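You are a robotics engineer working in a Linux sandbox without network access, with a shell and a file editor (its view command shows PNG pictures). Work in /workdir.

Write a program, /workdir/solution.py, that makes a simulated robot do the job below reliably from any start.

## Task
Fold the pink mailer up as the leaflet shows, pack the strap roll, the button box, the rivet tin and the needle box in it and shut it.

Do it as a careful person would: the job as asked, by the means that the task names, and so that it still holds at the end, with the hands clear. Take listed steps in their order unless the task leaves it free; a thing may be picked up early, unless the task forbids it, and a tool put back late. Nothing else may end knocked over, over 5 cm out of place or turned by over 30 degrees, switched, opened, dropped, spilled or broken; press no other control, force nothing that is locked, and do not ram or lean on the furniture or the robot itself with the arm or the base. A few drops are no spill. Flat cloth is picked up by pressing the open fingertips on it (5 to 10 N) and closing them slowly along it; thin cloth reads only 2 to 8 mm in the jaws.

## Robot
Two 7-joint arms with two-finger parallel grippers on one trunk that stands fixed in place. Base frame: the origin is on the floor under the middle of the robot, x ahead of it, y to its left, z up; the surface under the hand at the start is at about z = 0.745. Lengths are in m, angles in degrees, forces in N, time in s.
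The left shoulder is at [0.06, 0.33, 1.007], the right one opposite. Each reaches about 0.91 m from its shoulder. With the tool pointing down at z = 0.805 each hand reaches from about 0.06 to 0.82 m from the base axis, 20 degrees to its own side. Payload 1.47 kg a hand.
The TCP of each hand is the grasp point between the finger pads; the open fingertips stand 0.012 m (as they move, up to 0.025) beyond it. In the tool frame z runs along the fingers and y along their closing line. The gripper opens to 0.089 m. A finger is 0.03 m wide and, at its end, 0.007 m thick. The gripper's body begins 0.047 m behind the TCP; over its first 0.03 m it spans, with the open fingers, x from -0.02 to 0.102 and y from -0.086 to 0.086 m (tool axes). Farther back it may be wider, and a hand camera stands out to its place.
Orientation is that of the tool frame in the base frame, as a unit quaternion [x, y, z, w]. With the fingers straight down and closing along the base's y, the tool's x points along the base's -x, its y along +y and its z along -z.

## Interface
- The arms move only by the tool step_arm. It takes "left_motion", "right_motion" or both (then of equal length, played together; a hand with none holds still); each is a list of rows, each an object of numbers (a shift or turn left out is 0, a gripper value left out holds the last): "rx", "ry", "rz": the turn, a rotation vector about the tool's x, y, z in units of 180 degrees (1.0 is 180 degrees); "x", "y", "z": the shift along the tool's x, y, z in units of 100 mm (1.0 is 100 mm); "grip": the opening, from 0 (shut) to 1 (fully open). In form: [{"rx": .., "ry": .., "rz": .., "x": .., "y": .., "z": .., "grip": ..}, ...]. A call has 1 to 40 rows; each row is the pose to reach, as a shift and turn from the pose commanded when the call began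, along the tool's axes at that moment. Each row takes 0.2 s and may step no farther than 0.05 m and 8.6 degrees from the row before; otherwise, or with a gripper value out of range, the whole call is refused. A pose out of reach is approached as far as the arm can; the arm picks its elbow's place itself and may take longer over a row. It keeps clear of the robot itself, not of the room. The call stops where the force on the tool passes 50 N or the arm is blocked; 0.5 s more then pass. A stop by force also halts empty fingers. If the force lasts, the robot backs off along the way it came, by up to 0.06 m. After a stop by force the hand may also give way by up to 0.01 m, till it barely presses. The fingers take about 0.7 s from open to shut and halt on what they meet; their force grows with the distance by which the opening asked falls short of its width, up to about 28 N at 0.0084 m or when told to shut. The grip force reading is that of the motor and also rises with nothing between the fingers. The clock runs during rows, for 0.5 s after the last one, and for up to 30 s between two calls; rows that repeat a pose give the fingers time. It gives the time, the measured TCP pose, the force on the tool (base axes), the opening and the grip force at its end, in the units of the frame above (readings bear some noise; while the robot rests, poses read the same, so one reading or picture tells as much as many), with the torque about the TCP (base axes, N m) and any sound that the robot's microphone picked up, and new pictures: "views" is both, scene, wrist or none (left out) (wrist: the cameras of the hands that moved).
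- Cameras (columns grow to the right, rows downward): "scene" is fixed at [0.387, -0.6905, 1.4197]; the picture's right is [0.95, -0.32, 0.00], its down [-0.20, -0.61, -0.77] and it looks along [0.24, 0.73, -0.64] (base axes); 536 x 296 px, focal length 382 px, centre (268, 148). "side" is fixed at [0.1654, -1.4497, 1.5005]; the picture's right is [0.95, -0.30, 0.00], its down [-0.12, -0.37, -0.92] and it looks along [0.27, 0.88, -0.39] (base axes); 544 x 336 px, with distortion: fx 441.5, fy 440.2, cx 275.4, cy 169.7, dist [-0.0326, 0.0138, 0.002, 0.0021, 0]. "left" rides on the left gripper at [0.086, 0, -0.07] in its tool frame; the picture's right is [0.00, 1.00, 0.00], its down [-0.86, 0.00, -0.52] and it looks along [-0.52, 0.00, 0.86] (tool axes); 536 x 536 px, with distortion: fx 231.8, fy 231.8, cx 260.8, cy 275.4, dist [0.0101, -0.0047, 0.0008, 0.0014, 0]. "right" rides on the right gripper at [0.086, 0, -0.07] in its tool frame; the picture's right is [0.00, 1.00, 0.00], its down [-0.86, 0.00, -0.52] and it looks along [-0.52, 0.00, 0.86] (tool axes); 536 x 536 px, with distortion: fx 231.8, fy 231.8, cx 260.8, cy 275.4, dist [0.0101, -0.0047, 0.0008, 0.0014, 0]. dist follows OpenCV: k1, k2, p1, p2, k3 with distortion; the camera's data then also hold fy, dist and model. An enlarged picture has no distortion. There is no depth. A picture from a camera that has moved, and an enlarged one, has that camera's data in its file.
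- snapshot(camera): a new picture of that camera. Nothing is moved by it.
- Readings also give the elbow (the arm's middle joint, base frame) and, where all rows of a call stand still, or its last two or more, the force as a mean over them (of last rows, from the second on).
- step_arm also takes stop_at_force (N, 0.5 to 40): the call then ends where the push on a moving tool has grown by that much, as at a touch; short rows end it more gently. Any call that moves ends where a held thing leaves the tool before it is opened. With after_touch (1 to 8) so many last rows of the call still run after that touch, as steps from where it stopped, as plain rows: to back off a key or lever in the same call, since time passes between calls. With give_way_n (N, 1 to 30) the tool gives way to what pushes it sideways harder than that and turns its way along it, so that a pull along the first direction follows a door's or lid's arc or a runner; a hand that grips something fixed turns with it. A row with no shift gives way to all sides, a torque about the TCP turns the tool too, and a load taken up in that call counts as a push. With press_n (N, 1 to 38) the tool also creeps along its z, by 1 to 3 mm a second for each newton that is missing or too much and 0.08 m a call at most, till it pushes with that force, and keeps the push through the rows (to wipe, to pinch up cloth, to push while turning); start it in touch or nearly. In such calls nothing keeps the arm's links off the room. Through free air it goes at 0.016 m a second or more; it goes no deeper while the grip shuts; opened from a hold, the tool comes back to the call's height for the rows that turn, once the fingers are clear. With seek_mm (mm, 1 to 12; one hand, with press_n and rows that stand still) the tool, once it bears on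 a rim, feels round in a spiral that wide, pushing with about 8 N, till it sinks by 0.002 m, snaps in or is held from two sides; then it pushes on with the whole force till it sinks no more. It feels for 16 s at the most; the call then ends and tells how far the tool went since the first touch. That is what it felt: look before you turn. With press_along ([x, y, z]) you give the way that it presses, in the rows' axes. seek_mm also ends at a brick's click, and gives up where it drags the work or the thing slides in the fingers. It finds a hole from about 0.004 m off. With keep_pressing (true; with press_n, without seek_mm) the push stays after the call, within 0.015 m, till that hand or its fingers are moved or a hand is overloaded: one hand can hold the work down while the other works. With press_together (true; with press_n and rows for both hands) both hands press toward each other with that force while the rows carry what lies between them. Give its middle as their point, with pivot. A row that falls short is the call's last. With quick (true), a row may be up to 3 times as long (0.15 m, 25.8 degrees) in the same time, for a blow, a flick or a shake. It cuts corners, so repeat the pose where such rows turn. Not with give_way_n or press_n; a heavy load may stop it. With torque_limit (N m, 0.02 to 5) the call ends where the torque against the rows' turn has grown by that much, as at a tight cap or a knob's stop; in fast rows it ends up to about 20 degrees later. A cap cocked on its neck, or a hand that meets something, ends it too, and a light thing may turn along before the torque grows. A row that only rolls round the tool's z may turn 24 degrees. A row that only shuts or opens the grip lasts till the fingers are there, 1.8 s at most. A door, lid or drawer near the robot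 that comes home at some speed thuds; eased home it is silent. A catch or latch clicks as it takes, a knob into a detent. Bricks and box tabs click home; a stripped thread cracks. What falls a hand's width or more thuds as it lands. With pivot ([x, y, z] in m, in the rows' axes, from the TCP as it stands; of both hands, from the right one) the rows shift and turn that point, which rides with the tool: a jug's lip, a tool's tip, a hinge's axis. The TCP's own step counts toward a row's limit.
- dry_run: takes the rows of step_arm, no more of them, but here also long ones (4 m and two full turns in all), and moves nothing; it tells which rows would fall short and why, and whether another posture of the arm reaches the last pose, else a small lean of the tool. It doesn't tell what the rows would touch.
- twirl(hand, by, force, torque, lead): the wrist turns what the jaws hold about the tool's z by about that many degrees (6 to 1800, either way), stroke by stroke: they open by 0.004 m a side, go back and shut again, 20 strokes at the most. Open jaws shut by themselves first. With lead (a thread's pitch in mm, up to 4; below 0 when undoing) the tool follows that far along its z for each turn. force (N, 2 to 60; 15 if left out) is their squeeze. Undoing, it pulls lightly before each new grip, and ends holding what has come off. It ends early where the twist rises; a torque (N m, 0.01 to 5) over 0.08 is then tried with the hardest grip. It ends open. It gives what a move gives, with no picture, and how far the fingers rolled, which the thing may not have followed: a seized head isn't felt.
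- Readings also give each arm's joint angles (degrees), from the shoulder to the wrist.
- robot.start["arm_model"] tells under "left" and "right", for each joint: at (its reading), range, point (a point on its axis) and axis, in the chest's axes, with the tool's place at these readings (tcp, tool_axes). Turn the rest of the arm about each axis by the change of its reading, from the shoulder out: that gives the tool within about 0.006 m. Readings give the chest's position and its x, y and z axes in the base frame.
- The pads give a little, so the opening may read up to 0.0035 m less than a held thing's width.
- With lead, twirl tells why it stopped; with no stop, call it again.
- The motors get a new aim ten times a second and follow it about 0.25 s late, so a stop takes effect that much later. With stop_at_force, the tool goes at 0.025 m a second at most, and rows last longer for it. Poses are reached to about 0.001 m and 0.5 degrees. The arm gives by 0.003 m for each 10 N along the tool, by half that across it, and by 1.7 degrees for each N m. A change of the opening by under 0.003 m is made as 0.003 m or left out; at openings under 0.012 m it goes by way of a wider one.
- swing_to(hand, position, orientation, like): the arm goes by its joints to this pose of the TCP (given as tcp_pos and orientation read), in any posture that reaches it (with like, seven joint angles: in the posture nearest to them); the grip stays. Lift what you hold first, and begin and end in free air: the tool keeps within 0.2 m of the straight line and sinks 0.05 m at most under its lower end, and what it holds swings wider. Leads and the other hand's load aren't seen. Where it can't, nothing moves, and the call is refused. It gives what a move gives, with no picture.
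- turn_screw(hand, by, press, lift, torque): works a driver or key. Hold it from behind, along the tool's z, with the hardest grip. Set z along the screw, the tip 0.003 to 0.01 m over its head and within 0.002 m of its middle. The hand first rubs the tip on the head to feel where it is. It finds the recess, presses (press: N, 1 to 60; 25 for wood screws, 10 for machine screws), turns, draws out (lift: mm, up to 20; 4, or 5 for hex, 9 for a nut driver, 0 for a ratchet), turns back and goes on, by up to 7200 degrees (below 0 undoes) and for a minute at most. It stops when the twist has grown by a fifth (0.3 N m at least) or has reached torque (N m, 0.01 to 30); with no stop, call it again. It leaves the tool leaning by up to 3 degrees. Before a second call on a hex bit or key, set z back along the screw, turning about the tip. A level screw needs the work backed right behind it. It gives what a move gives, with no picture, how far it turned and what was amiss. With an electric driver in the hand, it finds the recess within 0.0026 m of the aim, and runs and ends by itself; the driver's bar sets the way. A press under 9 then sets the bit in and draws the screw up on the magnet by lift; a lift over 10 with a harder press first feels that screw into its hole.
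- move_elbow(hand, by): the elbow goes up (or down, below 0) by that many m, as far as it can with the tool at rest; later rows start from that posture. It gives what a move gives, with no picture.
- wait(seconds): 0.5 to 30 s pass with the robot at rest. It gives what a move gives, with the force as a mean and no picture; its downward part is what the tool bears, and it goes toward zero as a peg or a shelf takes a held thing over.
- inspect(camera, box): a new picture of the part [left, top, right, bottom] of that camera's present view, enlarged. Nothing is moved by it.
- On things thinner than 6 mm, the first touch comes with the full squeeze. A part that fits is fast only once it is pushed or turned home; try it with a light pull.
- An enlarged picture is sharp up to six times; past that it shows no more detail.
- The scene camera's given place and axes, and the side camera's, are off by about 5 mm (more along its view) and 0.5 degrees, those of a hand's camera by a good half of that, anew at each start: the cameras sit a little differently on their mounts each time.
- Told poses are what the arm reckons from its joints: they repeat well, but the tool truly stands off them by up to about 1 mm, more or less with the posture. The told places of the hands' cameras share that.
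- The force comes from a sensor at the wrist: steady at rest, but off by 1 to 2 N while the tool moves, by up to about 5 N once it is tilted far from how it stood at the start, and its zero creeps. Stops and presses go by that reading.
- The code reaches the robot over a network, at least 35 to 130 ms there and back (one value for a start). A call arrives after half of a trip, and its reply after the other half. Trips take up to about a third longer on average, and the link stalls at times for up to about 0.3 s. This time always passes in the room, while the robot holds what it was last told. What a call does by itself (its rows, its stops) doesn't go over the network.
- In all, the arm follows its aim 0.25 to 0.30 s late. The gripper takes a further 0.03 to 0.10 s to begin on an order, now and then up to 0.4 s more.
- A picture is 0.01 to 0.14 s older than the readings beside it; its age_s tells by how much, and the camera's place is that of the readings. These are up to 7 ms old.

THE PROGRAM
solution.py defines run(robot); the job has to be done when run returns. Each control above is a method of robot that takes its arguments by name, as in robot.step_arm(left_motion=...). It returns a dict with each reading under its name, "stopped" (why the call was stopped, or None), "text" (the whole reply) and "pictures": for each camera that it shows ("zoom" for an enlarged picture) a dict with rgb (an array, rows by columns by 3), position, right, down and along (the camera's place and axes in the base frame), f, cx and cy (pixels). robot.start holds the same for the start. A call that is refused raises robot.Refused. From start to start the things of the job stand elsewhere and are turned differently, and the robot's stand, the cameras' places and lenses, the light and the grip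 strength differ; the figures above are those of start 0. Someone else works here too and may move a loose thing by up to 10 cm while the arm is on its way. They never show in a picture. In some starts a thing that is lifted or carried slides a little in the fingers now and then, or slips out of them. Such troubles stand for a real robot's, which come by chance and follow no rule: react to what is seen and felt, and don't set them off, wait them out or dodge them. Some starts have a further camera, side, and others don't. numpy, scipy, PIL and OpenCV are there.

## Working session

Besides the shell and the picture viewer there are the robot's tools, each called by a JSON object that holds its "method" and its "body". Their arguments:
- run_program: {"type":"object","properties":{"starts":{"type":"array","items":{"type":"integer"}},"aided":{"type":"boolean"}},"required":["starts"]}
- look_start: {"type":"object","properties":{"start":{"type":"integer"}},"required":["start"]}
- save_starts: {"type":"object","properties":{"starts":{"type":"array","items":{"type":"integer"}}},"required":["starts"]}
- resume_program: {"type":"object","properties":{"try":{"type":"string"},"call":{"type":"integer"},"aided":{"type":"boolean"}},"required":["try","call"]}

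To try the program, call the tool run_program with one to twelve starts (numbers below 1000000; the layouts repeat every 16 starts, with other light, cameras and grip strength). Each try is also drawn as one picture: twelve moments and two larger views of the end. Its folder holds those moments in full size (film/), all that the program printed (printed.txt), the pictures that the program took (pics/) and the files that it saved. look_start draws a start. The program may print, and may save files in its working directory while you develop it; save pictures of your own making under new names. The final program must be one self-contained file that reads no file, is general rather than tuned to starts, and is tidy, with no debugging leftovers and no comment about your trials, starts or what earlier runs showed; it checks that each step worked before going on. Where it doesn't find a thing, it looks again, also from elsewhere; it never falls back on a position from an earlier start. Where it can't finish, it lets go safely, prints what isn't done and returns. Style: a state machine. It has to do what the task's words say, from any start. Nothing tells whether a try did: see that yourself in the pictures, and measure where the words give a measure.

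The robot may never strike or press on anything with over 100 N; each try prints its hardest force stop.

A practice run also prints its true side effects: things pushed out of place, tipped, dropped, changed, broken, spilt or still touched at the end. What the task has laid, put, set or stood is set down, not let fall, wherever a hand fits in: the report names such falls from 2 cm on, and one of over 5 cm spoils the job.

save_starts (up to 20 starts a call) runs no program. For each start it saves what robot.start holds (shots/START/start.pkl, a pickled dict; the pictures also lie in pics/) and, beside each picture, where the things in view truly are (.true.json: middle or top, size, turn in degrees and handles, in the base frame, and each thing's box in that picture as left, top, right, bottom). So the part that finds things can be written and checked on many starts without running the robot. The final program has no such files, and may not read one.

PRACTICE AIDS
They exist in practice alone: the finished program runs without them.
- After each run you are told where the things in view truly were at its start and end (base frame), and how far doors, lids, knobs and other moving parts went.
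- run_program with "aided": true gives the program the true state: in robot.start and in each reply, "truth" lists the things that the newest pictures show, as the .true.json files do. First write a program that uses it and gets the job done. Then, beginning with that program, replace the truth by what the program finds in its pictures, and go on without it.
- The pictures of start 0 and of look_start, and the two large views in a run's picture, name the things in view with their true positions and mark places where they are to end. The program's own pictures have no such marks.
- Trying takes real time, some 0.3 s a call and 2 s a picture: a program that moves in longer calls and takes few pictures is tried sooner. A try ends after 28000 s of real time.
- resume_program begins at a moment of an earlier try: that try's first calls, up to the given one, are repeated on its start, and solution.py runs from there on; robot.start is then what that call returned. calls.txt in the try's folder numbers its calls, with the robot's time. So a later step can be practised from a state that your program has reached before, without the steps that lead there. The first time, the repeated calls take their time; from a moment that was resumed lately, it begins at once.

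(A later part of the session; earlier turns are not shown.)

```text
truly, at the end (base frame, m): pink mailer middle [0.451, 0.01, 0.746], turned -89.0 degrees; strap roll middle [0.479, 0.044, 0.758], turned -132.0 degrees; pink mailer inside top [0.455, 0.01, 0.748], turned -89.0 degrees; button box middle [0.422, 0.046, 0.757], turned 90.0 degrees; rivet tin middle [0.487, -0.02, 0.757], turned -46.0 degrees; needle box middle [0.43, -0.025, 0.756], turned -88.0 degrees; pink mailer right wall top middle [0.453, -0.085, 0.81], turned to 89.9 degrees (shut 90.0, open 0.0); pink mailer left wall top middle [0.45, 0.105, 0.809], turned to 92.8 degrees (shut 90.0, open 0.0); pink mailer right front ear middle [0.419, -0.085, 0.777], turned to 89.5 degrees (shut 90.0, open 0.0); pink mailer left front ear middle [0.415, 0.105, 0.777], turned to 89.5 degrees (shut 90.0, open 0.0); pink mailer right outer wall middle [0.453, -0.088, 0.778], turned to 89.6 degrees (shut 90.0, open 0.0); pink mailer left outer wall middle [0.45, 0.109, 0.778], turned to 89.6 degrees (shut 90.0, open 0.0); pink mailer right lid wing middle [0.453, -0.075, 0.784], turned to 95.2 degrees (shut 90.0, open 0.0); pink mailer right inner wall middle [0.453, -0.081, 0.779], turned to 89.5 degrees (shut 90.0, open 0.0); pink mailer left lid wing middle [0.45, 0.095, 0.784], turned to 95.8 degrees (shut 90.0, open 0.0); pink mailer left inner wall middle [0.45, 0.102, 0.778], turned to 86.6 degrees (shut 90.0, open 0.0)
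truly, parts that move: pink mailer left wall top turns from 90 (shut) to 0 (open) degrees: 0 at the start, 0 to 98.3 on the way, 92.8 at the end; pink mailer left inner wall turns from 90 (shut) to 0 (open) degrees: 0 at the start, 0 to 108.2 on the way, 86.6 at the end; pink mailer left outer wall turns from 90 (shut) to 0 (open) degrees: 0 at the start, 0 to 90.4 on the way, 89.6 at the end; pink mailer left back ear turns from 90 (shut) to 0 (open) degrees: 0 at the start, -9 to 152.9 on the way, 89.6 at the end; pink mailer left front ear turns from 90 (shut) to 0 (open) degrees: -0 at the start, -0 to 165.4 on the way, 89.5 at the end; pink mailer right outer wall turns from 90 (shut) to 0 (open) degrees: 0 at the start, 0 to 90.4 on the way, 89.6 at the end; pink mailer right wall top turns from 90 (shut) to 0 (open) degrees: 0 at the start, 0 to 90.7 on the way, 89.9 at the end; pink mailer right inner wall turns from 90 (shut) to 0 (open) degrees: 0 at the start, 0 to 106.9 on the way, 89.5 at the end
The mailer is folded, packed and shut.

start 200: the program ran to its end; ended at 570 s after 298 calls; force stops 0; side effects: none; picture: runs/076_start200/film.png
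truly, at the start (base frame, m): pink mailer middle [0.445, -0.045, 0.746], turned -104.0 degrees; strap roll middle [0.545, 0.335, 0.76], turned -70.0 degrees; pink mailer inside top [0.449, -0.046, 0.748], turned -104.0 degrees; button box middle [0.459, 0.308, 0.759], turned -75.0 degrees; rivet tin middle [0.562, -0.34, 0.759], turned -78.0 degrees; needle box middle [0.474, -0.355, 0.758], turned -83.0 degrees; pink mailer left wall top middle [0.483, 0.115, 0.746], turned to 0.0 degrees (shut 90.0, open 0.0); pink mailer left inner wall middle [0.491, 0.148, 0.746], turned to 0.0 degrees (shut 90.0, open 0.0); pink mailer left outer wall middle [0.475, 0.081, 0.746], turned to 0.0 degrees (shut 90.0, open 0.0); pink mailer left front ear middle [0.384, 0.095, 0.746], turned to -0.0 degrees (shut 90.0, open 0.0); pink mailer left back ear middle [0.562, 0.052, 0.746], turned to 0.0 degrees (shut 90.0, open 0.0); pink mailer right wall top middle [0.406, -0.206, 0.746], turned to 0.0 degrees (shut 90.0, open 0.0); pink mailer right inner wall middle [0.398, -0.239, 0.746], turned to 0.0 degrees (shut 90.0, open 0.0); pink mailer right outer wall middle [0.414, -0.172, 0.746], turned to 0.0 degrees (shut 90.0, open 0.0); pink mailer right back ear middle [0.505, -0.186, 0.746], turned to 0.0 degrees (shut 90.0, open 0.0); pink mailer front wall middle [0.354, -0.024, 0.746], turned to 0.0 degrees (shut 90.0, open 0.0)
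truly, at the end (base frame, m): pink mailer middle [0.487, -0.024, 0.746], turned -83.0 degrees; strap roll middle [0.512, 0.012, 0.758], turned -104.0 degrees; pink mailer inside top [0.491, -0.024, 0.748], turned -83.0 degrees; button box middle [0.458, 0.01, 0.757], turned 95.0 degrees; rivet tin middle [0.526, -0.054, 0.757], turned -31.0 degrees; needle box middle [0.47, -0.063, 0.756], turned -82.0 degrees; pink mailer right wall top middle [0.499, -0.119, 0.81], turned to 89.9 degrees (shut 90.0, open 0.0); pink mailer left wall top middle [0.476, 0.07, 0.809], turned to 93.0 degrees (shut 90.0, open 0.0); pink mailer right front ear middle [0.464, -0.123, 0.777], turned to 89.5 degrees (shut 90.0, open 0.0); pink mailer left front ear middle [0.442, 0.066, 0.777], turned to 89.5 degrees (shut 90.0, open 0.0); pink mailer right outer wall middle [0.499, -0.122, 0.778], turned to 89.6 degrees (shut 90.0, open 0.0); pink mailer left outer wall middle [0.476, 0.074, 0.778], turned to 89.6 degrees (shut 90.0, open 0.0); pink mailer right inner wall middle [0.498, -0.115, 0.779], turned to 89.4 degrees (shut 90.0, open 0.0); pink mailer right lid wing middle [0.498, -0.108, 0.784], turned to 96.3 degrees (shut 90.0, open 0.0); pink mailer left inner wall middle [0.477, 0.066, 0.778], turned to 86.4 degrees (shut 90.0, open 0.0); pink mailer left lid wing middle [0.478, 0.059, 0.784], turned to 98.6 degrees (shut 90.0, open 0.0)
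truly, parts that move: pink mailer left wall top turns from 90 (shut) to 0 (open) degrees: 0 at the start, 0 to 98.5 on the way, 93 at the end; pink mailer left inner wall turns from 90 (shut) to 0 (open) degrees: 0 at the start, 0 to 107.6 on the way, 86.4 at the end; pink mailer left outer wall turns from 90 (shut) to 0 (open) degrees: 0 at the start, 0 to 90.4 on the way, 89.6 at the end; pink mailer left front ear turns from 90 (shut) to 0 (open) degrees: -0 at the start, -0 to 165.1 on the way, 89.5 at the end; pink mailer left back ear turns from 90 (shut) to 0 (open) degrees: 0 at the start, -10.4 to 157.1 on the way, 89.6 at the end; pink mailer right wall top turns from 90 (shut) to 0 (open) degrees: 0 at the start, 0 to 99.3 on the way, 89.9 at the end; pink mailer right inner wall turns from 90 (shut) to 0 (open) degrees: 0 at the start, 0 to 108.8 on the way, 89.4 at the end; pink mailer right outer wall turns from 90 (shut) to 0 (open) degrees: 0 at the start, 0 to 90.4 on the way, 89.6 at the end
The mailer is folded, packed and shut.

start 201: the program ran to its end; ended at 566 s after 293 calls; force stops 0; side effects: none; picture: runs/076_start201/film.png
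truly, at the start (base frame, m): pink mailer middle [0.522, 0.032, 0.746], turned -119.0 degrees; strap roll middle [0.614, 0.369, 0.76], turned -83.0 degrees; pink mailer inside top [0.526, 0.03, 0.748], turned -119.0 degrees; button box middle [0.525, 0.363, 0.759], turned -88.0 degrees; rivet tin middle [0.596, -0.335, 0.759], turned -94.0 degrees; needle box middle [0.507, -0.325, 0.758], turned -99.0 degrees; pink mailer left front ear middle [0.502, 0.184, 0.746], turned to -0.0 degrees (shut 90.0, open 0.0); pink mailer right inner wall middle [0.425, -0.142, 0.746], turned to 0.0 degrees (shut 90.0, open 0.0); pink mailer front wall middle [0.442, 0.078, 0.746], turned to 0.0 degrees (shut 90.0, open 0.0); pink mailer right wall top middle [0.442, -0.112, 0.746], turned to 0.0 degrees (shut 90.0, open 0.0); pink mailer right outer wall middle [0.459, -0.081, 0.746], turned to 0.0 degrees (shut 90.0, open 0.0); pink mailer left outer wall middle [0.586, 0.146, 0.746], turned to 0.0 degrees (shut 90.0, open 0.0); pink mailer right back ear middle [0.543, -0.119, 0.746], turned to 0.0 degrees (shut 90.0, open 0.0); pink mailer left wall top middle [0.603, 0.176, 0.746], turned to 0.0 degrees (shut 90.0, open 0.0); pink mailer right front ear middle [0.383, -0.03, 0.746], turned to -0.0 degrees (shut 90.0, open 0.0); pink mailer left inner wall middle [0.62, 0.206, 0.746], turned to 0.0 degrees (shut 90.0, open 0.0)
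truly, at the end (base frame, m): pink mailer middle [0.481, 0.009, 0.746], turned -81.0 degrees; strap roll middle [0.506, 0.048, 0.758], turned -116.0 degrees; pink mailer inside top [0.485, 0.009, 0.748], turned -81.0 degrees; button box middle [0.45, 0.041, 0.757], turned 96.0 degrees; rivet tin middle [0.52, -0.018, 0.757], turned -42.0 degrees; needle box middle [0.464, -0.029, 0.756], turned -80.0 degrees; pink mailer left wall top middle [0.467, 0.103, 0.809], turned to 91.9 degrees (shut 90.0, open 0.0); pink mailer right wall top middle [0.495, -0.086, 0.809], turned to 91.3 degrees (shut 90.0, open 0.0); pink mailer left front ear middle [0.433, 0.098, 0.777], turned to 89.5 degrees (shut 90.0, open 0.0); pink mailer right front ear middle [0.461, -0.091, 0.777], turned to 89.5 degrees (shut 90.0, open 0.0); pink mailer left outer wall middle [0.466, 0.106, 0.778], turned to 89.6 degrees (shut 90.0, open 0.0); pink mailer right outer wall middle [0.495, -0.089, 0.778], turned to 89.6 degrees (shut 90.0, open 0.0); pink mailer left lid wing middle [0.468, 0.092, 0.784], turned to 95.7 degrees (shut 90.0, open 0.0); pink mailer left inner wall middle [0.467, 0.099, 0.778], turned to 87.5 degrees (shut 90.0, open 0.0); pink mailer right inner wall middle [0.494, -0.082, 0.778], turned to 88.0 degrees (shut 90.0, open 0.0); pink mailer right lid wing middle [0.494, -0.075, 0.784], turned to 97.1 degrees (shut 90.0, open 0.0)
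truly, parts that move: pink mailer left front ear turns from 90 (shut) to 0 (open) degrees: -0 at the start, -0 to 166.9 on the way, 89.5 at the end; pink mailer right inner wall turns from 90 (shut) to 0 (open) degrees: 0 at the start, 0 to 108.7 on the way, 88 at the end; pink mailer front wall turns from 90 (shut) to 0 (open) degrees: 0 at the start, 0 to 133.9 on the way, 89.2 at the end; pink mailer right wall top turns from 90 (shut) to 0 (open) degrees: 0 at the start, 0 to 98.1 on the way, 91.3 at the end; pink mailer right outer wall turns from 90 (shut) to 0 (open) degrees: 0 at the start, 0 to 90.4 on the way, 89.6 at the end; pink mailer left outer wall turns from 90 (shut) to 0 (open) degrees: 0 at the start, 0 to 90.4 on the way, 89.6 at the end; pink mailer right back ear turns from 90 (shut) to 0 (open) degrees: 0 at the start, -23.8 to 148.9 on the way, 89.6 at the end; pink mailer left wall top turns from 90 (shut) to 0 (open) degrees: 0 at the start, 0 to 98.3 on the way, 91.9 at the end
The mailer is folded, packed and shut.

start 203: the program ran to its end; ended at 555 s after 294 calls; force stops 0; side effects: none; picture: runs/076_start203/film.png
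truly, at the start (base frame, m): pink mailer middle [0.476, -0.126, 0.746], turned -111.0 degrees; strap roll middle [0.541, 0.231, 0.76], turned -88.0 degrees; pink mailer inside top [0.48, -0.127, 0.748], turned -111.0 degrees; button box middle [0.451, 0.232, 0.759], turned -93.0 degrees; rivet tin middle [0.566, -0.48, 0.759], turned -77.0 degrees; needle box middle [0.478, -0.497, 0.758], turned -82.0 degrees; pink mailer left front ear middle [0.434, 0.021, 0.746], turned to -0.0 degrees (shut 90.0, open 0.0); pink mailer left wall top middle [0.535, 0.029, 0.746], turned to 0.0 degrees (shut 90.0, open 0.0); pink mailer left inner wall middle [0.547, 0.061, 0.746], turned to 0.0 degrees (shut 90.0, open 0.0); pink mailer left outer wall middle [0.523, -0.004, 0.746], turned to 0.0 degrees (shut 90.0, open 0.0); pink mailer front wall middle [0.39, -0.093, 0.746], turned to 0.0 degrees (shut 90.0, open 0.0); trim tray middle [0.496, 0.231, 0.75], turned -91.0 degrees; pink mailer left back ear middle [0.606, -0.044, 0.746], turned to 0.0 degrees (shut 90.0, open 0.0); notions tray middle [0.522, -0.488, 0.75], turned -79.0 degrees; pink mailer right inner wall middle [0.405, -0.312, 0.746], turned to 0.0 degrees (shut 90.0, open 0.0); pink mailer back wall middle [0.563, -0.159, 0.746], turned to -0.0 degrees (shut 90.0, open 0.0)
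truly, at the end (base frame, m): pink mailer middle [0.473, -0.115, 0.746], turned -87.0 degrees; strap roll middle [0.5, -0.077, 0.758], turned -130.0 degrees; pink mailer inside top [0.477, -0.115, 0.748], turned -87.0 degrees; button box middle [0.444, -0.079, 0.757], turned 92.0 degrees; rivet tin middle [0.51, -0.148, 0.757], turned -32.0 degrees; needle box middle [0.45, -0.155, 0.756], turned -86.0 degrees; pink mailer left wall top middle [0.468, -0.02, 0.809], turned to 91.4 degrees (shut 90.0, open 0.0); pink mailer right wall top middle [0.478, -0.21, 0.81], turned to 90.1 degrees (shut 90.0, open 0.0); pink mailer left front ear middle [0.434, -0.022, 0.777], turned to 89.5 degrees (shut 90.0, open 0.0); pink mailer right front ear middle [0.444, -0.212, 0.777], turned to 89.5 degrees (shut 90.0, open 0.0); pink mailer left outer wall middle [0.468, -0.017, 0.778], turned to 89.6 degrees (shut 90.0, open 0.0); pink mailer right outer wall middle [0.478, -0.214, 0.778], turned to 89.6 degrees (shut 90.0, open 0.0); pink mailer right lid wing middle [0.478, -0.2, 0.784], turned to 95.8 degrees (shut 90.0, open 0.0); pink mailer left inner wall middle [0.469, -0.024, 0.778], turned to 87.9 degrees (shut 90.0, open 0.0); pink mailer right inner wall middle [0.478, -0.207, 0.778], turned to 89.3 degrees (shut 90.0, open 0.0); pink mailer left lid wing middle [0.469, -0.032, 0.784], turned to 98.2 degrees (shut 90.0, open 0.0)
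truly, parts that move: pink mailer left front ear turns from 90 (shut) to 0 (open) degrees: -0 at the start, -0 to 166.7 on the way, 89.5 at the end; pink mailer left wall top turns from 90 (shut) to 0 (open) degrees: 0 at the start, 0 to 98.3 on the way, 91.4 at the end; pink mailer left inner wall turns from 90 (shut) to 0 (open) degrees: 0 at the start, 0 to 108.1 on the way, 87.9 at the end; pink mailer left outer wall turns from 90 (shut) to 0 (open) degrees: 0 at the start, -0.1 to 90.5 on the way, 89.6 at the end; pink mailer front wall turns from 90 (shut) to 0 (open) degrees: 0 at the start, 0 to 134 on the way, 89.2 at the end; pink mailer left back ear turns from 90 (shut) to 0 (open) degrees: 0 at the start, -10.6 to 155.4 on the way, 89.6 at the end; pink mailer right inner wall turns from 90 (shut) to 0 (open) degrees: 0 at the start, 0 to 108.6 on the way, 89.3 at the end; pink mailer back wall turns from 90 (shut) to 0 (open) degrees: -0 at the start, -0 to 146 on the way, 91.1 at the end
The mailer is folded, packed and shut.

start 204: the program ran to its end; ended at 558 s after 304 calls; force stops 0; side effects: none; picture: runs/076_start204/film.png
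truly, at the start (base frame, m): pink mailer middle [0.487, 0.047, 0.746], turned -76.0 degrees; strap roll middle [0.541, 0.429, 0.76], turned -83.0 degrees; pink mailer inside top [0.491, 0.048, 0.748], turned -76.0 degrees; button box middle [0.451, 0.422, 0.759], turned -88.0 degrees; rivet tin middle [0.551, -0.266, 0.759], turned -74.0 degrees; needle box middle [0.463, -0.287, 0.758], turned -80.0 degrees; pink mailer left inner wall middle [0.44, 0.24, 0.746], turned to 0.0 degrees (shut 90.0, open 0.0); pink mailer left wall top middle [0.448, 0.207, 0.746], turned to 0.0 degrees (shut 90.0, open 0.0); pink mailer left outer wall middle [0.456, 0.173, 0.746], turned to 0.0 degrees (shut 90.0, open 0.0); pink mailer left front ear middle [0.369, 0.144, 0.746], turned to -0.0 degrees (shut 90.0, open 0.0); pink mailer right front ear middle [0.427, -0.094, 0.746], turned to -0.0 degrees (shut 90.0, open 0.0); pink mailer left back ear middle [0.547, 0.187, 0.746], turned to 0.0 degrees (shut 90.0, open 0.0); pink mailer right outer wall middle [0.518, -0.08, 0.746], turned to 0.0 degrees (shut 90.0, open 0.0); pink mailer right wall top middle [0.526, -0.113, 0.746], turned to 0.0 degrees (shut 90.0, open 0.0); pink mailer front wall middle [0.397, 0.025, 0.746], turned to 0.0 degrees (shut 90.0, open 0.0); trim tray middle [0.496, 0.426, 0.75], turned -86.0 degrees
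truly, at the end (base frame, m): pink mailer middle [0.492, 0.082, 0.746], turned -95.0 degrees; strap roll middle [0.524, 0.117, 0.758], turned -130.0 degrees; pink mailer inside top [0.496, 0.082, 0.748], turned -95.0 degrees; button box middle [0.469, 0.123, 0.757], turned 84.0 degrees; rivet tin middle [0.523, 0.045, 0.757], turned -37.0 degrees; needle box middle [0.466, 0.046, 0.756], turned -93.0 degrees; pink mailer right wall top middle [0.483, -0.013, 0.809], turned to 92.8 degrees (shut 90.0, open 0.0); pink mailer left wall top middle [0.5, 0.177, 0.809], turned to 92.2 degrees (shut 90.0, open 0.0); pink mailer left front ear middle [0.466, 0.18, 0.777], turned to 89.5 degrees (shut 90.0, open 0.0); pink mailer right front ear middle [0.449, -0.009, 0.777], turned to 89.5 degrees (shut 90.0, open 0.0); pink mailer right outer wall middle [0.483, -0.016, 0.778], turned to 89.6 degrees (shut 90.0, open 0.0); pink mailer left outer wall middle [0.5, 0.18, 0.778], turned to 89.6 degrees (shut 90.0, open 0.0); pink mailer right lid wing middle [0.484, -0.002, 0.784], turned to 95.3 degrees (shut 90.0, open 0.0); pink mailer left lid wing middle [0.499, 0.166, 0.784], turned to 96.2 degrees (shut 90.0, open 0.0); pink mailer right inner wall middle [0.484, -0.009, 0.778], turned to 86.5 degrees (shut 90.0, open 0.0); pink mailer left inner wall middle [0.5, 0.173, 0.778], turned to 87.2 degrees (shut 90.0, open 0.0)
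truly, parts that move: pink mailer left inner wall turns from 90 (shut) to 0 (open) degrees: 0 at the start, 0 to 108.6 on the way, 87.2 at the end; pink mailer left wall top turns from 90 (shut) to 0 (open) degrees: 0 at the start, 0 to 93.6 on the way, 92.2 at the end; pink mailer left outer wall turns from 90 (shut) to 0 (open) degrees: 0 at the start, 0 to 90.4 on the way, 89.6 at the end; pink mailer left front ear turns from 90 (shut) to 0 (open) degrees: -0 at the start, -0 to 163.5 on the way, 89.5 at the end; pink mailer right front ear turns from 90 (shut) to 0 (open) degrees: -0 at the start, -0 to 165 on the way, 89.5 at the end; pink mailer left back ear turns from 90 (shut) to 0 (open) degrees: 0 at the start, -23.3 to 153.6 on the way, 89.6 at the end; pink mailer right outer wall turns from 90 (shut) to 0 (open) degrees: 0 at the start, 0 to 90.5 on the way, 89.6 at the end; pink mailer right wall top turns from 90 (shut) to 0 (open) degrees: 0 at the start, 0 to 98.8 on the way, 92.8 at the end
The mailer is folded, packed and shut.

start 208: the program ran to its end; ended at 625 s after 334 calls; force stops 1, the hardest at 50 N; side effects: none; picture: runs/076_start208/film.png
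truly, at the start (base frame, m): pink mailer middle [0.556, 0.065, 0.746], turned -90.0 degrees; strap roll middle [0.654, 0.399, 0.76], turned -93.0 degrees; pink mailer inside top [0.56, 0.065, 0.748], turned -90.0 degrees; button box middle [0.565, 0.408, 0.759], turned -99.0 degrees; rivet tin middle [0.653, -0.275, 0.759], turned -88.0 degrees; needle box middle [0.563, -0.274, 0.758], turned -93.0 degrees; pink mailer left front ear middle [0.464, 0.188, 0.746], turned to -0.0 degrees (shut 90.0, open 0.0); pink mailer front wall middle [0.463, 0.065, 0.746], turned to 0.0 degrees (shut 90.0, open 0.0); pink mailer left outer wall middle [0.556, 0.195, 0.746], turned to 0.0 degrees (shut 90.0, open 0.0); pink mailer left wall top middle [0.556, 0.23, 0.746], turned to 0.0 degrees (shut 90.0, open 0.0); pink mailer left inner wall middle [0.556, 0.264, 0.746], turned to 0.0 degrees (shut 90.0, open 0.0); pink mailer left back ear middle [0.647, 0.187, 0.746], turned to 0.0 degrees (shut 90.0, open 0.0); pink mailer right front ear middle [0.464, -0.057, 0.746], turned to -0.0 degrees (shut 90.0, open 0.0); pink mailer back wall middle [0.649, 0.065, 0.746], turned to -0.0 degrees (shut 90.0, open 0.0); pink mailer right outer wall middle [0.556, -0.065, 0.746], turned to 0.0 degrees (shut 90.0, open 0.0); trim tray middle [0.61, 0.404, 0.75], turned -96.0 degrees
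truly, at the end (base frame, m): pink mailer middle [0.477, 0.067, 0.746], turned -90.0 degrees; strap roll middle [0.506, 0.106, 0.758], turned -136.0 degrees; pink mailer inside top [0.481, 0.067, 0.748], turned -90.0 degrees; button box middle [0.45, 0.105, 0.757], turned 88.0 degrees; rivet tin middle [0.511, 0.034, 0.757], turned -47.0 degrees; needle box middle [0.455, 0.03, 0.756], turned -87.0 degrees; pink mailer left wall top middle [0.477, 0.163, 0.809], turned to 91.7 degrees (shut 90.0, open 0.0); pink mailer right wall top middle [0.478, -0.028, 0.809], turned to 92.1 degrees (shut 90.0, open 0.0); pink mailer left front ear middle [0.442, 0.162, 0.777], turned to 89.5 degrees (shut 90.0, open 0.0); pink mailer right front ear middle [0.443, -0.028, 0.777], turned to 89.5 degrees (shut 90.0, open 0.0); pink mailer left outer wall middle [0.477, 0.166, 0.778], turned to 89.6 degrees (shut 90.0, open 0.0); pink mailer right outer wall middle [0.478, -0.031, 0.778], turned to 89.6 degrees (shut 90.0, open 0.0); pink mailer left lid wing middle [0.477, 0.152, 0.784], turned to 96.0 degrees (shut 90.0, open 0.0); pink mailer left inner wall middle [0.477, 0.159, 0.778], turned to 87.7 degrees (shut 90.0, open 0.0); pink mailer right inner wall middle [0.478, -0.024, 0.778], turned to 87.2 degrees (shut 90.0, open 0.0); pink mailer right lid wing middle [0.478, -0.016, 0.784], turned to 98.6 degrees (shut 90.0, open 0.0)
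truly, parts that move: pink mailer left front ear turns from 90 (shut) to 0 (open) degrees: -0 at the start, -0.2 to 166.4 on the way, 89.5 at the end; pink mailer front wall turns from 90 (shut) to 0 (open) degrees: 0 at the start, 0 to 134.3 on the way, 89.2 at the end; pink mailer left outer wall turns from 90 (shut) to 0 (open) degrees: 0 at the start, 0 to 90.4 on the way, 89.6 at the end; pink mailer left wall top turns from 90 (shut) to 0 (open) degrees: 0 at the start, 0 to 99.1 on the way, 91.7 at the end; pink mailer left inner wall turns from 90 (shut) to 0 (open) degrees: 0 at the start, 0 to 108.4 on the way, 87.7 at the end; pink mailer left back ear turns from 90 (shut) to 0 (open) degrees: 0 at the start, -23.8 to 154.1 on the way, 89.6 at the end; pink mailer right front ear turns from 90 (shut) to 0 (open) degrees: -0 at the start, -0.2 to 169.8 on the way, 89.5 at the end; pink mailer back wall turns from 90 (shut) to 0 (open) degrees: -0 at the start, -0.1 to 146.4 on the way, 91.2 at the end
   SHORT stopped in row 2 (left hand): the force on the tool passed its limit at 50 N (the readings are from after the stop); the commanded pose is now the measured one [array([ 14.,  11.,   7., 144., -25.,  17.,  39.]), array([ 31.,  15.,  13., 134.,  48.,  15., -86.])] [array([0.3, 0.9, 2. ]), array([ 0.2, -1.3,  0.9])]
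288 sides TROUBLE a hand ran into something
The mailer is folded, packed and shut.

start 211: the program ran to its end; ended at 573 s after 303 calls; force stops 0; side effects: none; picture: runs/076_start211/film.png
truly, at the start (base frame, m): pink mailer middle [0.449, -0.065, 0.746], turned -57.0 degrees; strap roll middle [0.55, 0.288, 0.76], turned -72.0 degrees; pink mailer inside top [0.453, -0.063, 0.748], turned -57.0 degrees; button box middle [0.463, 0.264, 0.759], turned -77.0 degrees; rivet tin middle [0.552, -0.401, 0.759], turned -74.0 degrees; needle box middle [0.464, -0.421, 0.758], turned -80.0 degrees; pink mailer left back ear middle [0.461, 0.088, 0.746], turned to 0.0 degrees (shut 90.0, open 0.0); pink mailer left wall top middle [0.361, 0.074, 0.746], turned to 0.0 degrees (shut 90.0, open 0.0); pink mailer left lid wing middle [0.546, 0.128, 0.746], turned to 0.0 degrees (shut 90.0, open 0.0); pink mailer left outer wall middle [0.38, 0.045, 0.746], turned to 0.0 degrees (shut 90.0, open 0.0); pink mailer left inner wall middle [0.342, 0.103, 0.746], turned to 0.0 degrees (shut 90.0, open 0.0); pink mailer back wall middle [0.528, -0.015, 0.746], turned to -0.0 degrees (shut 90.0, open 0.0); trim tray middle [0.507, 0.276, 0.75], turned -74.0 degrees; pink mailer lid middle [0.605, 0.034, 0.746], turned to -0.0 degrees (shut 90.0, open 0.0); pink mailer left front ear middle [0.306, -0.011, 0.746], turned to -0.0 degrees (shut 90.0, open 0.0); pink mailer right front ear middle [0.438, -0.217, 0.746], turned to -0.0 degrees (shut 90.0, open 0.0)
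truly, at the end (base frame, m): pink mailer middle [0.468, -0.076, 0.746], turned -85.0 degrees; strap roll middle [0.494, -0.035, 0.758], turned -109.0 degrees; pink mailer inside top [0.472, -0.076, 0.748], turned -85.0 degrees; button box middle [0.437, -0.039, 0.757], turned 94.0 degrees; rivet tin middle [0.505, -0.106, 0.757], turned -29.0 degrees; needle box middle [0.448, -0.116, 0.756], turned -84.0 degrees; pink mailer right wall top middle [0.477, -0.171, 0.809], turned to 92.5 degrees (shut 90.0, open 0.0); pink mailer left wall top middle [0.46, 0.019, 0.809], turned to 91.7 degrees (shut 90.0, open 0.0); pink mailer right front ear middle [0.443, -0.174, 0.777], turned to 89.5 degrees (shut 90.0, open 0.0); pink mailer left front ear middle [0.425, 0.015, 0.777], turned to 89.5 degrees (shut 90.0, open 0.0); pink mailer right outer wall middle [0.477, -0.174, 0.778], turned to 89.6 degrees (shut 90.0, open 0.0); pink mailer left outer wall middle [0.459, 0.022, 0.778], turned to 89.6 degrees (shut 90.0, open 0.0); pink mailer right lid wing middle [0.476, -0.16, 0.784], turned to 96.3 degrees (shut 90.0, open 0.0); pink mailer right inner wall middle [0.477, -0.167, 0.778], turned to 86.8 degrees (shut 90.0, open 0.0); pink mailer left inner wall middle [0.46, 0.015, 0.778], turned to 87.6 degrees (shut 90.0, open 0.0); pink mailer left lid wing middle [0.461, 0.007, 0.784], turned to 98.3 degrees (shut 90.0, open 0.0)
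truly, parts that move: pink mailer left back ear turns from 90 (shut) to 0 (open) degrees: 0 at the start, -10.4 to 156.1 on the way, 89.6 at the end; pink mailer left wall top turns from 90 (shut) to 0 (open) degrees: 0 at the start, 0 to 98.3 on the way, 91.7 at the end; pink mailer left lid wing turns from 90 (shut) to 0 (open) degrees: 0 at the start, 0 to 172 on the way, 98.3 at the end; pink mailer left outer wall turns from 90 (shut) to 0 (open) degrees: 0 at the start, 0 to 90.5 on the way, 89.6 at the end; pink mailer left inner wall turns from 90 (shut) to 0 (open) degrees: 0 at the start, 0 to 109 on the way, 87.6 at the end; pink mailer back wall turns from 90 (shut) to 0 (open) degrees: -0 at the start, -0.1 to 145.9 on the way, 91.2 at the end; pink mailer lid turns from 90 (shut) to 0 (open) degrees: -0 at the start, -1 to 91.1 on the way, 91 at the end; pink mailer left front ear turns from 90 (shut) to 0 (open) degrees: -0 at the start, -0.9 to 169.5 on the way, 89.5 at the end
The mailer is folded, packed and shut.
```

```bash
cd /workdir; cat dev/lg.sh; ls runs/076_start208; grep -n "SHORT\|TROUBLE" runs/076_start208/printed.txt | cut -c1-200; grep -n -B25 -A25 "SHORT" runs/076_start208/printed.txt | cut -c1-330
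```

```text
#!/bin/bash
cat /workdir/runs/$1*/log.txt | sed -E 's/\b(lbe|lfe|rbe|rfe|li|lo|lt|ri|ro|rt)=[0-9-]+ //g; s/np.float64//g; s/array//g' | cut -c1-${2:-200}
calls.txt
film
film.png
fit01_left.jpg
fit01_right.jpg
fit02_left.jpg
fit02_right.jpg
fit03_left.jpg
fit03_right.jpg
fit04_left.jpg
fit04_right.jpg
fit05_right.jpg
fit06_right.jpg
fit07_left.jpg
fit08_left.jpg
fit09_left.jpg
fit10_left.jpg
fit11_left.jpg
fit12_left.jpg
fit12_right.jpg
fit13_left.jpg
fit14_left.jpg
fit15_left.jpg
fit15_right.jpg
fit16_right.jpg
fit17_right.jpg
fit18_left.jpg
fit18_right.jpg
fit19_right.jpg
fit20_left.jpg
fit20_right.jpg
fit21_left.jpg
fit22_left.jpg
fit23_left.jpg
fit23_right.jpg
fit24_left.jpg
fit25_left.jpg
fit25_right.jpg
fit26_left.jpg
fit27_left.jpg
fit28_left.jpg
fit28_right.jpg
fit29_right.jpg
fit30_right.jpg
fit31_right.jpg
fit32_left.jpg
fit32_right.jpg
fit33_right.jpg
fit34_right.jpg
fit35_left.jpg
fit36_left.jpg
fit37_left.jpg
fit37_right.jpg
fit38_left.jpg
fit39_left.jpg
fit40_left.jpg
fit40_right.jpg
fit41_right.jpg
fit42_right.jpg
fit43_left.jpg
fit43_right.jpg
fit44_left.jpg
fit44_right.jpg
fit45_left.jpg
fit45_right.jpg
fit46_left.jpg
fit46_right.jpg
log.txt
looks.pkl
pics
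printed.txt
solution.py
spy.pkl
state_back_wall.txt
state_check_contents.txt
state_done.txt
state_ears.txt
state_fetch.txt
state_fetch2.txt
state_fetch3.txt
state_fetch4.txt
state_flaps.txt
state_front_wall.txt
state_lift.txt
state_lift2.txt
state_lift3.txt
state_lift4.txt
state_pack.txt
state_pack2.txt
state_pack3.txt
state_pack4.txt
state_pack5.txt
state_place.txt
state_recover.txt
state_shut.txt
state_sides.txt
state_sides2.txt
state_stow.txt
state_stow2.txt
state_stow3.txt
state_stow4.txt
state_survey.txt
state_tuck.txt
state_wings.txt
1:   SHORT stopped in row 2 (left hand): the force on the tool passed its limit at 50 N (the readings are from after the stop); the commanded pose is now the measured one [array([ 14.,  11.,   7., 144
2:288 sides TROUBLE a hand ran into something
1:   SHORT stopped in row 2 (left hand): the force on the tool passed its limit at 50 N (the readings are from after the stop); the commanded pose is now the measured one [array([ 14.,  11.,   7., 144., -25.,  17.,  39.]), array([ 31.,  15.,  13., 134.,  48.,  15., -86.])] [array([0.3, 0.9, 2. ]), array([ 0.2, -1.3,  0.9])]
2-288 sides TROUBLE a hand ran into something
3-The mailer is folded, packed and shut.
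```

```bash
cd /workdir; sed -n 288,442p dev/job2.py
```

```text
        rig.go(s, rig.aim[s].shifted(-70 * rig.aim[s].R[:, 2]))
        rig.travel({s: [rig.aim[s].shifted(box.R @ [0, 50 * s, 10]), self.hover(s, -55, 250, 150, 40, 165)]})
        rig.unwind(s)
        rig.travel({hand: [self.lookout(hand)] for hand in HANDS})
        self.look(*HANDS)
        if self.model["back"] <= 72:
            raise Trouble("the back wall is not up")
        return "ears"

    def take_ear(self, s, wall):
        """Slips a finger under the back ear; while that lies flat, the holder tips the blank to lift it off the table."""
        rig, box = self.rig, self.box
        outward, under = box.R @ [0, s, 0], box.R @ [sin(wall), 0, -cos(wall)]
        fork, tip = wall_folder(box, s, wall, 56), 1 if wall < 15 else 0

        def holder(share):
            return self.grip(np.interp(share * tip, [0, .5, 1], [88, 64, 55])).shifted(38 * share * tip * UP)
        rig.move({s: [fork.shifted(55 * outward + 40 * UP), fork.shifted(52 * outward + 11 * under)], -s: [holder(1)]})
        rig.go(s, fork.shifted(14 * outward + 11 * under), step=12)
        rig.move({s: [fork.shifted(5 * outward + 3 * under), fork], -s: [holder(.5), holder(0)]}, step=8, swing=5)
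        rig.go(s, *[wall_folder(box, s, wall, width) for width in (43, 30, 20, 13, 0, 0)])
        if not self.pinched(s):
            raise Trouble("the ear is not between the pads")

    def open_ears(self, s):
        return [e for e in (1, -1) if self.model.get(f"{HANDS[s]} {WALLS[e]} ear", 0) < 70]

    def ears(self):
        for s in (self.worker, -self.worker):
            ends = self.open_ears(s)
            if ends:
                self.hold(-s)
                self.rig.travel({s: [self.aside(s)]})
                for e in ends:
                    self.turn_ear(s, e)
                self.rig.travel({s: [self.aside(s), self.lookout(s)]})
                self.look(s, -s)
                if self.open_ears(s):
                    raise Trouble("an ear is not turned in")
        return "flaps"

    def turn_ear(self, s, e):
        """Pushes an ear almost flat on to its wall, so that it stays square."""
        box, rig, wall = self.box, self.rig, self.model[WALLS[e]]
        name = f"{HANDS[s]} {WALLS[e]} ear"
        begin = min(self.model.get(name, 0), 70)
        ready = ear_pusher(box, s, e, wall, begin, 14)
        rig.travel({s: [ready.shifted(box.R @ [0, 48 * s, 25])]})
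        self.expect({name: 88})
        rig.go(s, ready, *[ear_pusher(box, s, e, wall, a) for a in span(begin, 168, 14)])
        rig.wait(1)
        rig.go(s, *[ear_pusher(box, s, e, wall, a) for a in span(168, 90, 20)], ear_pusher(box, s, e, wall, 90, 70).shifted(25 * UP))

    # ---- the side walls

    def flaps(self):
        """Gives both side flaps a set, so that a finger can get behind them."""
        for s in (-self.worker, self.worker):
            if self.flap_is_flat(s):
                self.hold(-s)
                self.raise_flap(s)
                self.look(s, -s)
                if self.flap_is_flat(s):
                    raise Trouble("a side flap is not up")
        return "sides"

    def flap_is_flat(self, s):
        return s not in self.curled and self.model.get(HANDS[s] + " outer", 0) < 27

    def raise_flap(self, s):
        """The holder tips the box up so that a finger gets under the side flap and stands it up."""
        rig, box = self.rig, self.box
        edge, hoisted = np.array([228, 43]), self.grip().shifted(55 * UP)
        rig.move({s: [side_scoop(box, s, edge + [8, 45], 35, 0), side_scoop(box, s, edge + [16, -19], 35, 0)], -s: [hoisted]})
        self.say("hoisted", 1)  # dbg
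        rig.go(s, side_scoop(box, s, edge, 35, 24), step=12)
        self.say("scooped", 1)  # dbg
        self.expect({HANDS[s] + " outer": 48})
        rise = side_rise(box, s, 8)
        rig.move({s: rise + rise[-1:] * 4 + rise[:2:-2] + [side_lifter(box, s, 20)], -s: [hoisted.shifted(-55 * t * UP) for t in span(0, 1, .2)]})
        rig.travel({s: [side_scoop(box, s, [225, 125], 35, 0), self.lookout(s)]})

    def sides(self):
        for s in (self.worker, -self.worker):
            if s not in self.rolled:
                if self.flap_is_flat(s):
                    return "flaps"
                self.hold(-s)
                self.rig.travel({s: [side_scoop(self.box, s, [225, 125], 35, 0)]})
                if not self.rolled:
                    self.right_back_wall(s)
                if s in self.curled:
                    self.close_side(s)
                else:
                    self.roll_side(s)
                self.expect({f"{HANDS[s]} {name}": 55 for name in ("outer", "top", "inner")})
                self.seat_tabs(s)
                self.rolled.append(s)
                self.fix({"front": 88, "back": 89, **{f"{HANDS[s]} {name}": 90 for name in ("outer", "top", "inner")}})
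                self.rig.go(s, side_clamp(self.box, s, 100), self.lookout(s))
                self.look(s, -s)
        self.release()
        return "pack"

    def right_back_wall(self, s):
        """Turning the ears in leaves the back wall leaning out; a light push on the lid stands it up again."""
        box, wall = self.box, np.clip(self.model["back"], 64, 72) - 2
        self.rig.travel({s: [wing_pusher(box, s, wall, 16, 190)]})
        self.rig.go(s, wing_pusher(box, s, wall, 16), *[wing_pusher(box, s, a) for a in (*span(wall, 101, 4), 101, 101, 97, 93, 89, 85)],
                    wing_pusher(box, s, 85, 6, 190))
        self.say("righted",1)  # dbg
        self.model["back"] = 86
        self.rig.travel({s: [side_scoop(box, s, [225, 125], 35, 0)]})

    def roll_side(self, s):
        """Rolls the flap over the ears: the upper crease is bent first, by a push close to it and along the finger, whose tip would fold."""
        rig, box = self.rig, self.box.moved(0, -1.5 * s)
        rig.travel({s: [side_scoop(box, s, [228, 80], 35, 0), side_lifter(box, s, 20)]})
        rig.go(s, *side_rise(box, s, 20))
        bends = ((16, 12, 34, 34), (28, 12, 28, 42), (42, 12, 22, 44), (56, 12, 18, 42), (70, 14, 18, 37), (84, 16, 18, 31), (100, 18, 18, 25),
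                 (104, 22, 18, 21), (96, 34, 24, 18), (92, 44, 32, 14, 46), (90, 54, 40, 8, 40), (90, 64, 47, 2, 32))
        self.curled[s] = rig.clicks
        self.fix({f"{HANDS[s]} {end} ear": 90 for end in WALLS.values()})
        rig.go(s, *[side_roller(box, s, 90, *bend) for bend in bends], step=2.5)
        self.say("rolled")  # dbg

    def close_side(self, s):
        """Takes a flap that has sprung back after its rolling between the open jaws, and brings it over the ears again."""
        box = self.box
        self.rig.travel({s: [side_straddler(box, s, 190, z, 45, 85) for z in (70, 28)]})
        way = ((140, 28, 45, 85), (101, 50, 45, 60), (101, 57, 45, 22), (101, 44, 45, 22), (101, 42, 30, 21), (101, 34, 15, 24), (101, 22, 2, 32))
        self.rig.go(s, *[side_straddler(box, s, *step) for step in way], step=3, swing=3)
        self.say("rolled")  # dbg

    def seat_tabs(self, s):
        """Squeezes the double wall low down and drags its inner side to the floor, then presses on its top, till the tabs click."""
        rig, box = self.rig, self.box
        for squeezes in range(4):
            if squeezes:
                rig.go(s, *[side_finger(box, s, 75, z, 0, 28) for z in (8, 8, 15)])
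            rig.go(s, *[side_finger(box, s, 99.5 - width, 15, 0, width) for width in (26, 22, 18, 14)], *[side_clamp(box, s, 15)] * 3)
            self.say("squeezed w %.1f" % rig.measured(s).width)  # dbg
            if not 13 < rig.measured(s).width < 30:
                break
        if rig.measured(s).width > 13:
            raise Trouble("a side wall can't be squeezed shut")
        box = box.moved(0, np.clip(.7 * rig.force(s) @ box.R[:, 1], -3, 3))
        rig.go(s, side_clamp(box, s, 15), *[side_clamp(box, s, z, lean=-5) for z in (8, 2, 2, 2)], step=1.5)
        self.say("dragged")  # dbg
        rig.go(s, *[side_clamp(box, s, 6, width) for width in (16, 26, 34, 34)], side_clamp(box, s, 85, 34),
               *[side_clamp(box, s, z) for z in (85, 85, 70, 65, 62)])
        rig.press(s, -UP, 27, [side_clamp(box, s, 62)] * 8)
        self.say("pressed")  # dbg
        if rig.clicks == self.curled[s]:
            raise Trouble("the tabs of a side wall do not click in")
```

```bash
cd /workdir; bash dev/lg.sh 076_start208 260 | grep -n -B22 -A22 "TROUBLE"; grep -n "" runs/076_start208/calls.txt | sed -n '140,175p' | cut -c1-220
```

```text
24-151 SEEN 491.0 73.3 y-5.5 b=83 f=87 mis 0.00 | b=83 f=88 | 490 71 747 y-5 t0 | L 0.4 0.0 0.2 R 0.0 -0.2 1.9 
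25-174 SEEN 489.3 72.8 y-5.6 b=74 f=88 mis 0.00 | b=72 f=88 | 490 72 747 y-5 t0 | L 0.6 0.2 0.1 R 0.5 0.3 0.7 
26-181 SEEN 490.2 70.7 y-5.3 b=72 f=76 mis 0.00 | f=77 | 491 71 746 y-5 t0 | L 0.2 0.0 0.2 R -0.1 -0.1 0.0 
27-187 SEEN 489.0 69.6 y-5.6 b=73 f=87 mis 0.00 | b=73 f=88 | 490 70 747 y-5 t0 | L 0.6 -1.6 3.8 R -0.2 0.0 -0.3 
28-208 SEEN 488.6 69.8 y-5.6 b=69 f=90 mis 0.00 | b=68 f=88 | 490 70 747 y-6 t0 | L 0.1 -1.0 3.9 R -0.2 -0.3 -0.2 
29-== flaps 207.8
30-211 SEEN 487.8 69.2 y-5.3 b=69 f=87 mis 0.00 | b=68 f=88 | 490 70 747 y-6 t0 | L 0.2 -1.4 3.9 R -0.1 -0.3 0.1 
31-214 hoisted | b=68 f=62 Z b=22 | 484 71 773 y-5 t26 | L 0.6 0.1 -0.1 R -0.2 -0.6 1.0 
32-215 scooped | b=68 f=62 Z b=22 | 484 71 773 y-5 t26 | L 0.6 0.2 -0.2 R -0.9 -0.9 1.0 
33-224 SEEN 489.1 70.3 y-5.8 b=72 f=89 mis 0.00 | b=69 f=88 | 490 70 747 y-5 t0 | L 0.3 -0.8 4.1 R -0.1 0.0 -0.3 
34-231 SEEN 490.1 70.6 y-5.9 b=72 f=77 mis 0.00 | f=77 | 491 69 746 y-5 t0 | L 0.4 0.1 0.3 R -0.2 -0.6 0.3 
35-236 SEEN 490.6 71.2 y-6.7 b=72 f=88 mis 0.00 | b=71 f=87 | 492 70 747 y-6 t0 | L 0.3 0.0 0.3 R 0.6 0.3 2.8 
36-239 hoisted | f=62 Z | 485 70 774 y-6 t26 | L 0.6 0.3 -0.1 R -0.3 -0.6 0.6 
37-240 scooped | f=62 Z | 485 70 774 y-6 t26 | L 0.3 0.9 -0.1 R -0.1 -1.2 0.7 
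38-248 SEEN 490.2 69.8 y-6.3 b=74 f=87 mis 0.00 | b=72 f=88 | 491 69 746 y-6 t0 | L 0.1 0.1 0.0 R 0.2 1.0 3.8 
39-== sides 248.3
40-253 SEEN 490.8 70.4 y-6.1 b=72 f=87 mis 0.00 | b=72 f=88 | 491 69 747 y-6 t0 | L 0.3 0.2 0.3 R -0.1 0.1 4.1 
41-262 righted | b=87 f=88 Z b=32 | 490 69 747 y-6 t0 | L 0.9 -0.4 -0.4 R -1.9 -2.1 6.7 
42-279 rolled | f=88 | 490 69 746 y-6 t0 | L 0.7 -1.2 2.2 R -1.8 -1.2 4.7 
43-281 squeezed w 23.1 | f=88 | 491 69 746 y-6 t0 | L -4.3 -7.8 14.9 R 0.8 3.9 1.8 
44-284 squeezed w 9.2 | f=88 | 491 69 747 y-6 t0 | L 1.0 -2.6 1.8 R 0.0 0.6 3.5 
45-287 dragged | f=88 | 492 68 746 y-6 t0 | L -9.7 7.8 31.2 R 2.6 -0.9 1.2 heard: click, click
46:288 TROUBLE a hand ran into something | f=88 | 490 68 747 y-6 t0 | L 0.3 0.9 2.0 R 0.2 -1.3 0.9 
47-== recover 288.0
48-305 SEEN 487.8 69.5 y-6.5 b=89 f=88 mis 0.01 | | 489 70 746 y-6 t0 | L 0.4 0.2 0.5 R -0.3 -0.4 -0.4 
49-== sides 304.7
50-310 SEEN 488.6 70.7 y-6.3 b=89 f=88 mis 0.01 | f=88 | 489 70 746 y-6 t0 | L 0.5 0.2 0.3 R -0.3 -0.5 0.5 
51-315 SEEN 488.1 70.8 y-5.7 b=89 f=87 mis 0.00 | b=88 f=88 | 487 70 747 y-6 t0 | L 0.3 0.1 0.6 R -0.4 -0.2 0.5 
52-324 righted | b=91 f=90 Z b=34 | 487 70 748 y-6 t1 | L 0.6 0.1 -0.2 R -0.4 0.0 0.9 
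53-339 rolled | f=88 | 487 70 747 y-6 t0 | L 0.6 0.1 0.6 R -0.5 0.2 3.3 
54-341 squeezed w 9.5 | f=88 | 488 69 747 y-6 t0 | L -1.4 -0.5 3.1 R 0.3 -2.4 2.7 
55-344 dragged | f=88 | 488 69 746 y-7 t0 | L -11.3 8.4 31.4 R 2.4 -1.7 1.9 
56-350 pressed | f=88 | 487 69 746 y-6 t0 | L -9.6 3.0 26.9 R 0.6 -0.9 2.2 
57-352 SEEN 486.8 70.4 y-7.3 mis 0.01 | b=91 f=88 | 487 70 747 y-6 t0 | L 0.5 0.2 0.8 R -0.1 -0.1 0.5 
58-357 SEEN 485.0 67.6 y-6.6 mis 0.02 | f=88 | 487 69 746 y-6 t0 | L 0.3 0.0 -0.2 R -0.2 0.1 0.1 
59-362 SEEN 480.2 69.3 y-7.2 mis 0.02 | b=91 f=89 | 483 69 747 y-7 t0 | L 0.5 -0.1 3.3 R -0.5 0.1 0.0 
60-363 SEEN 490.0 69.2 y-0.6 mis 0.02 | b=91 f=89 | 492 69 747 y0 t0 | L 0.4 1.1 3.0 R -0.3 -0.5 -0.3 
61-380 rolled | f=88 | 493 69 747 y0 t0 | L 0.3 -0.8 4.0 R -0.4 -0.5 3.4 
62-382 squeezed w 21.1 | f=88 | 493 70 747 y0 t0 | L 0.4 0.7 3.7 R 0.4 4.0 7.8 
63-385 squeezed w 9.5 | f=88 | 492 69 747 y0 t0 | L 0.2 -0.7 3.9 R 0.3 -1.8 4.6 
64-388 dragged | f=88 | 493 70 746 y0 t0 | L 2.8 1.8 2.5 R -8.9 -11.0 28.9 
65-394 pressed | f=88 | 492 70 746 y0 t0 | L 1.2 -0.3 2.9 R -8.5 -6.6 26.9 heard: click, click
66-396 SEEN 495.4 69.1 y-3.2  mis 0.02 | b=91 f=89 | 492 69 747 y0 t0 | L -0.6 1.0 4.6 R -0.2 -0.4 -0.3 
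67-== pack 398.1
68-== fetch 398.1
140:140 261.6 s step_arm
141:141 262.7 s move_elbow
142:142 264.1 s step_arm
143:143 265.1 s step_arm
144:144 268.9 s step_arm
145:145 277.6 s step_arm
146:146 278.6 s step_arm
147:147 280.6 s step_arm
148:148 281.8 s step_arm
149:149 283.9 s step_arm
150:150 287.1 s step_arm
151:151 288.0 s step_arm
152:152 288.1 s snapshot
153:153 288.1 s snapshot
154:154 288.2 s snapshot
155:155 289.8 s step_arm
156:156 291.4 s step_arm
157:157 293.7 s swing_to
158:158 295.5 s step_arm
159:159 297.3 s step_arm
160:160 298.7 s step_arm
161:161 301.1 s swing_to
162:162 302.7 s move_elbow
163:163 304.7 s step_arm
164:164 304.7 s snapshot
165:165 304.9 s snapshot
166:166 310.1 s step_arm
167:167 310.1 s snapshot
168:168 312.0 s step_arm
169:169 314.2 s step_arm
170:170 315.0 s step_arm
171:171 315.1 s snapshot
172:172 316.9 s step_arm
173:173 319.2 s step_arm
174:174 324.2 s step_arm
175:175 325.4 s step_arm
```

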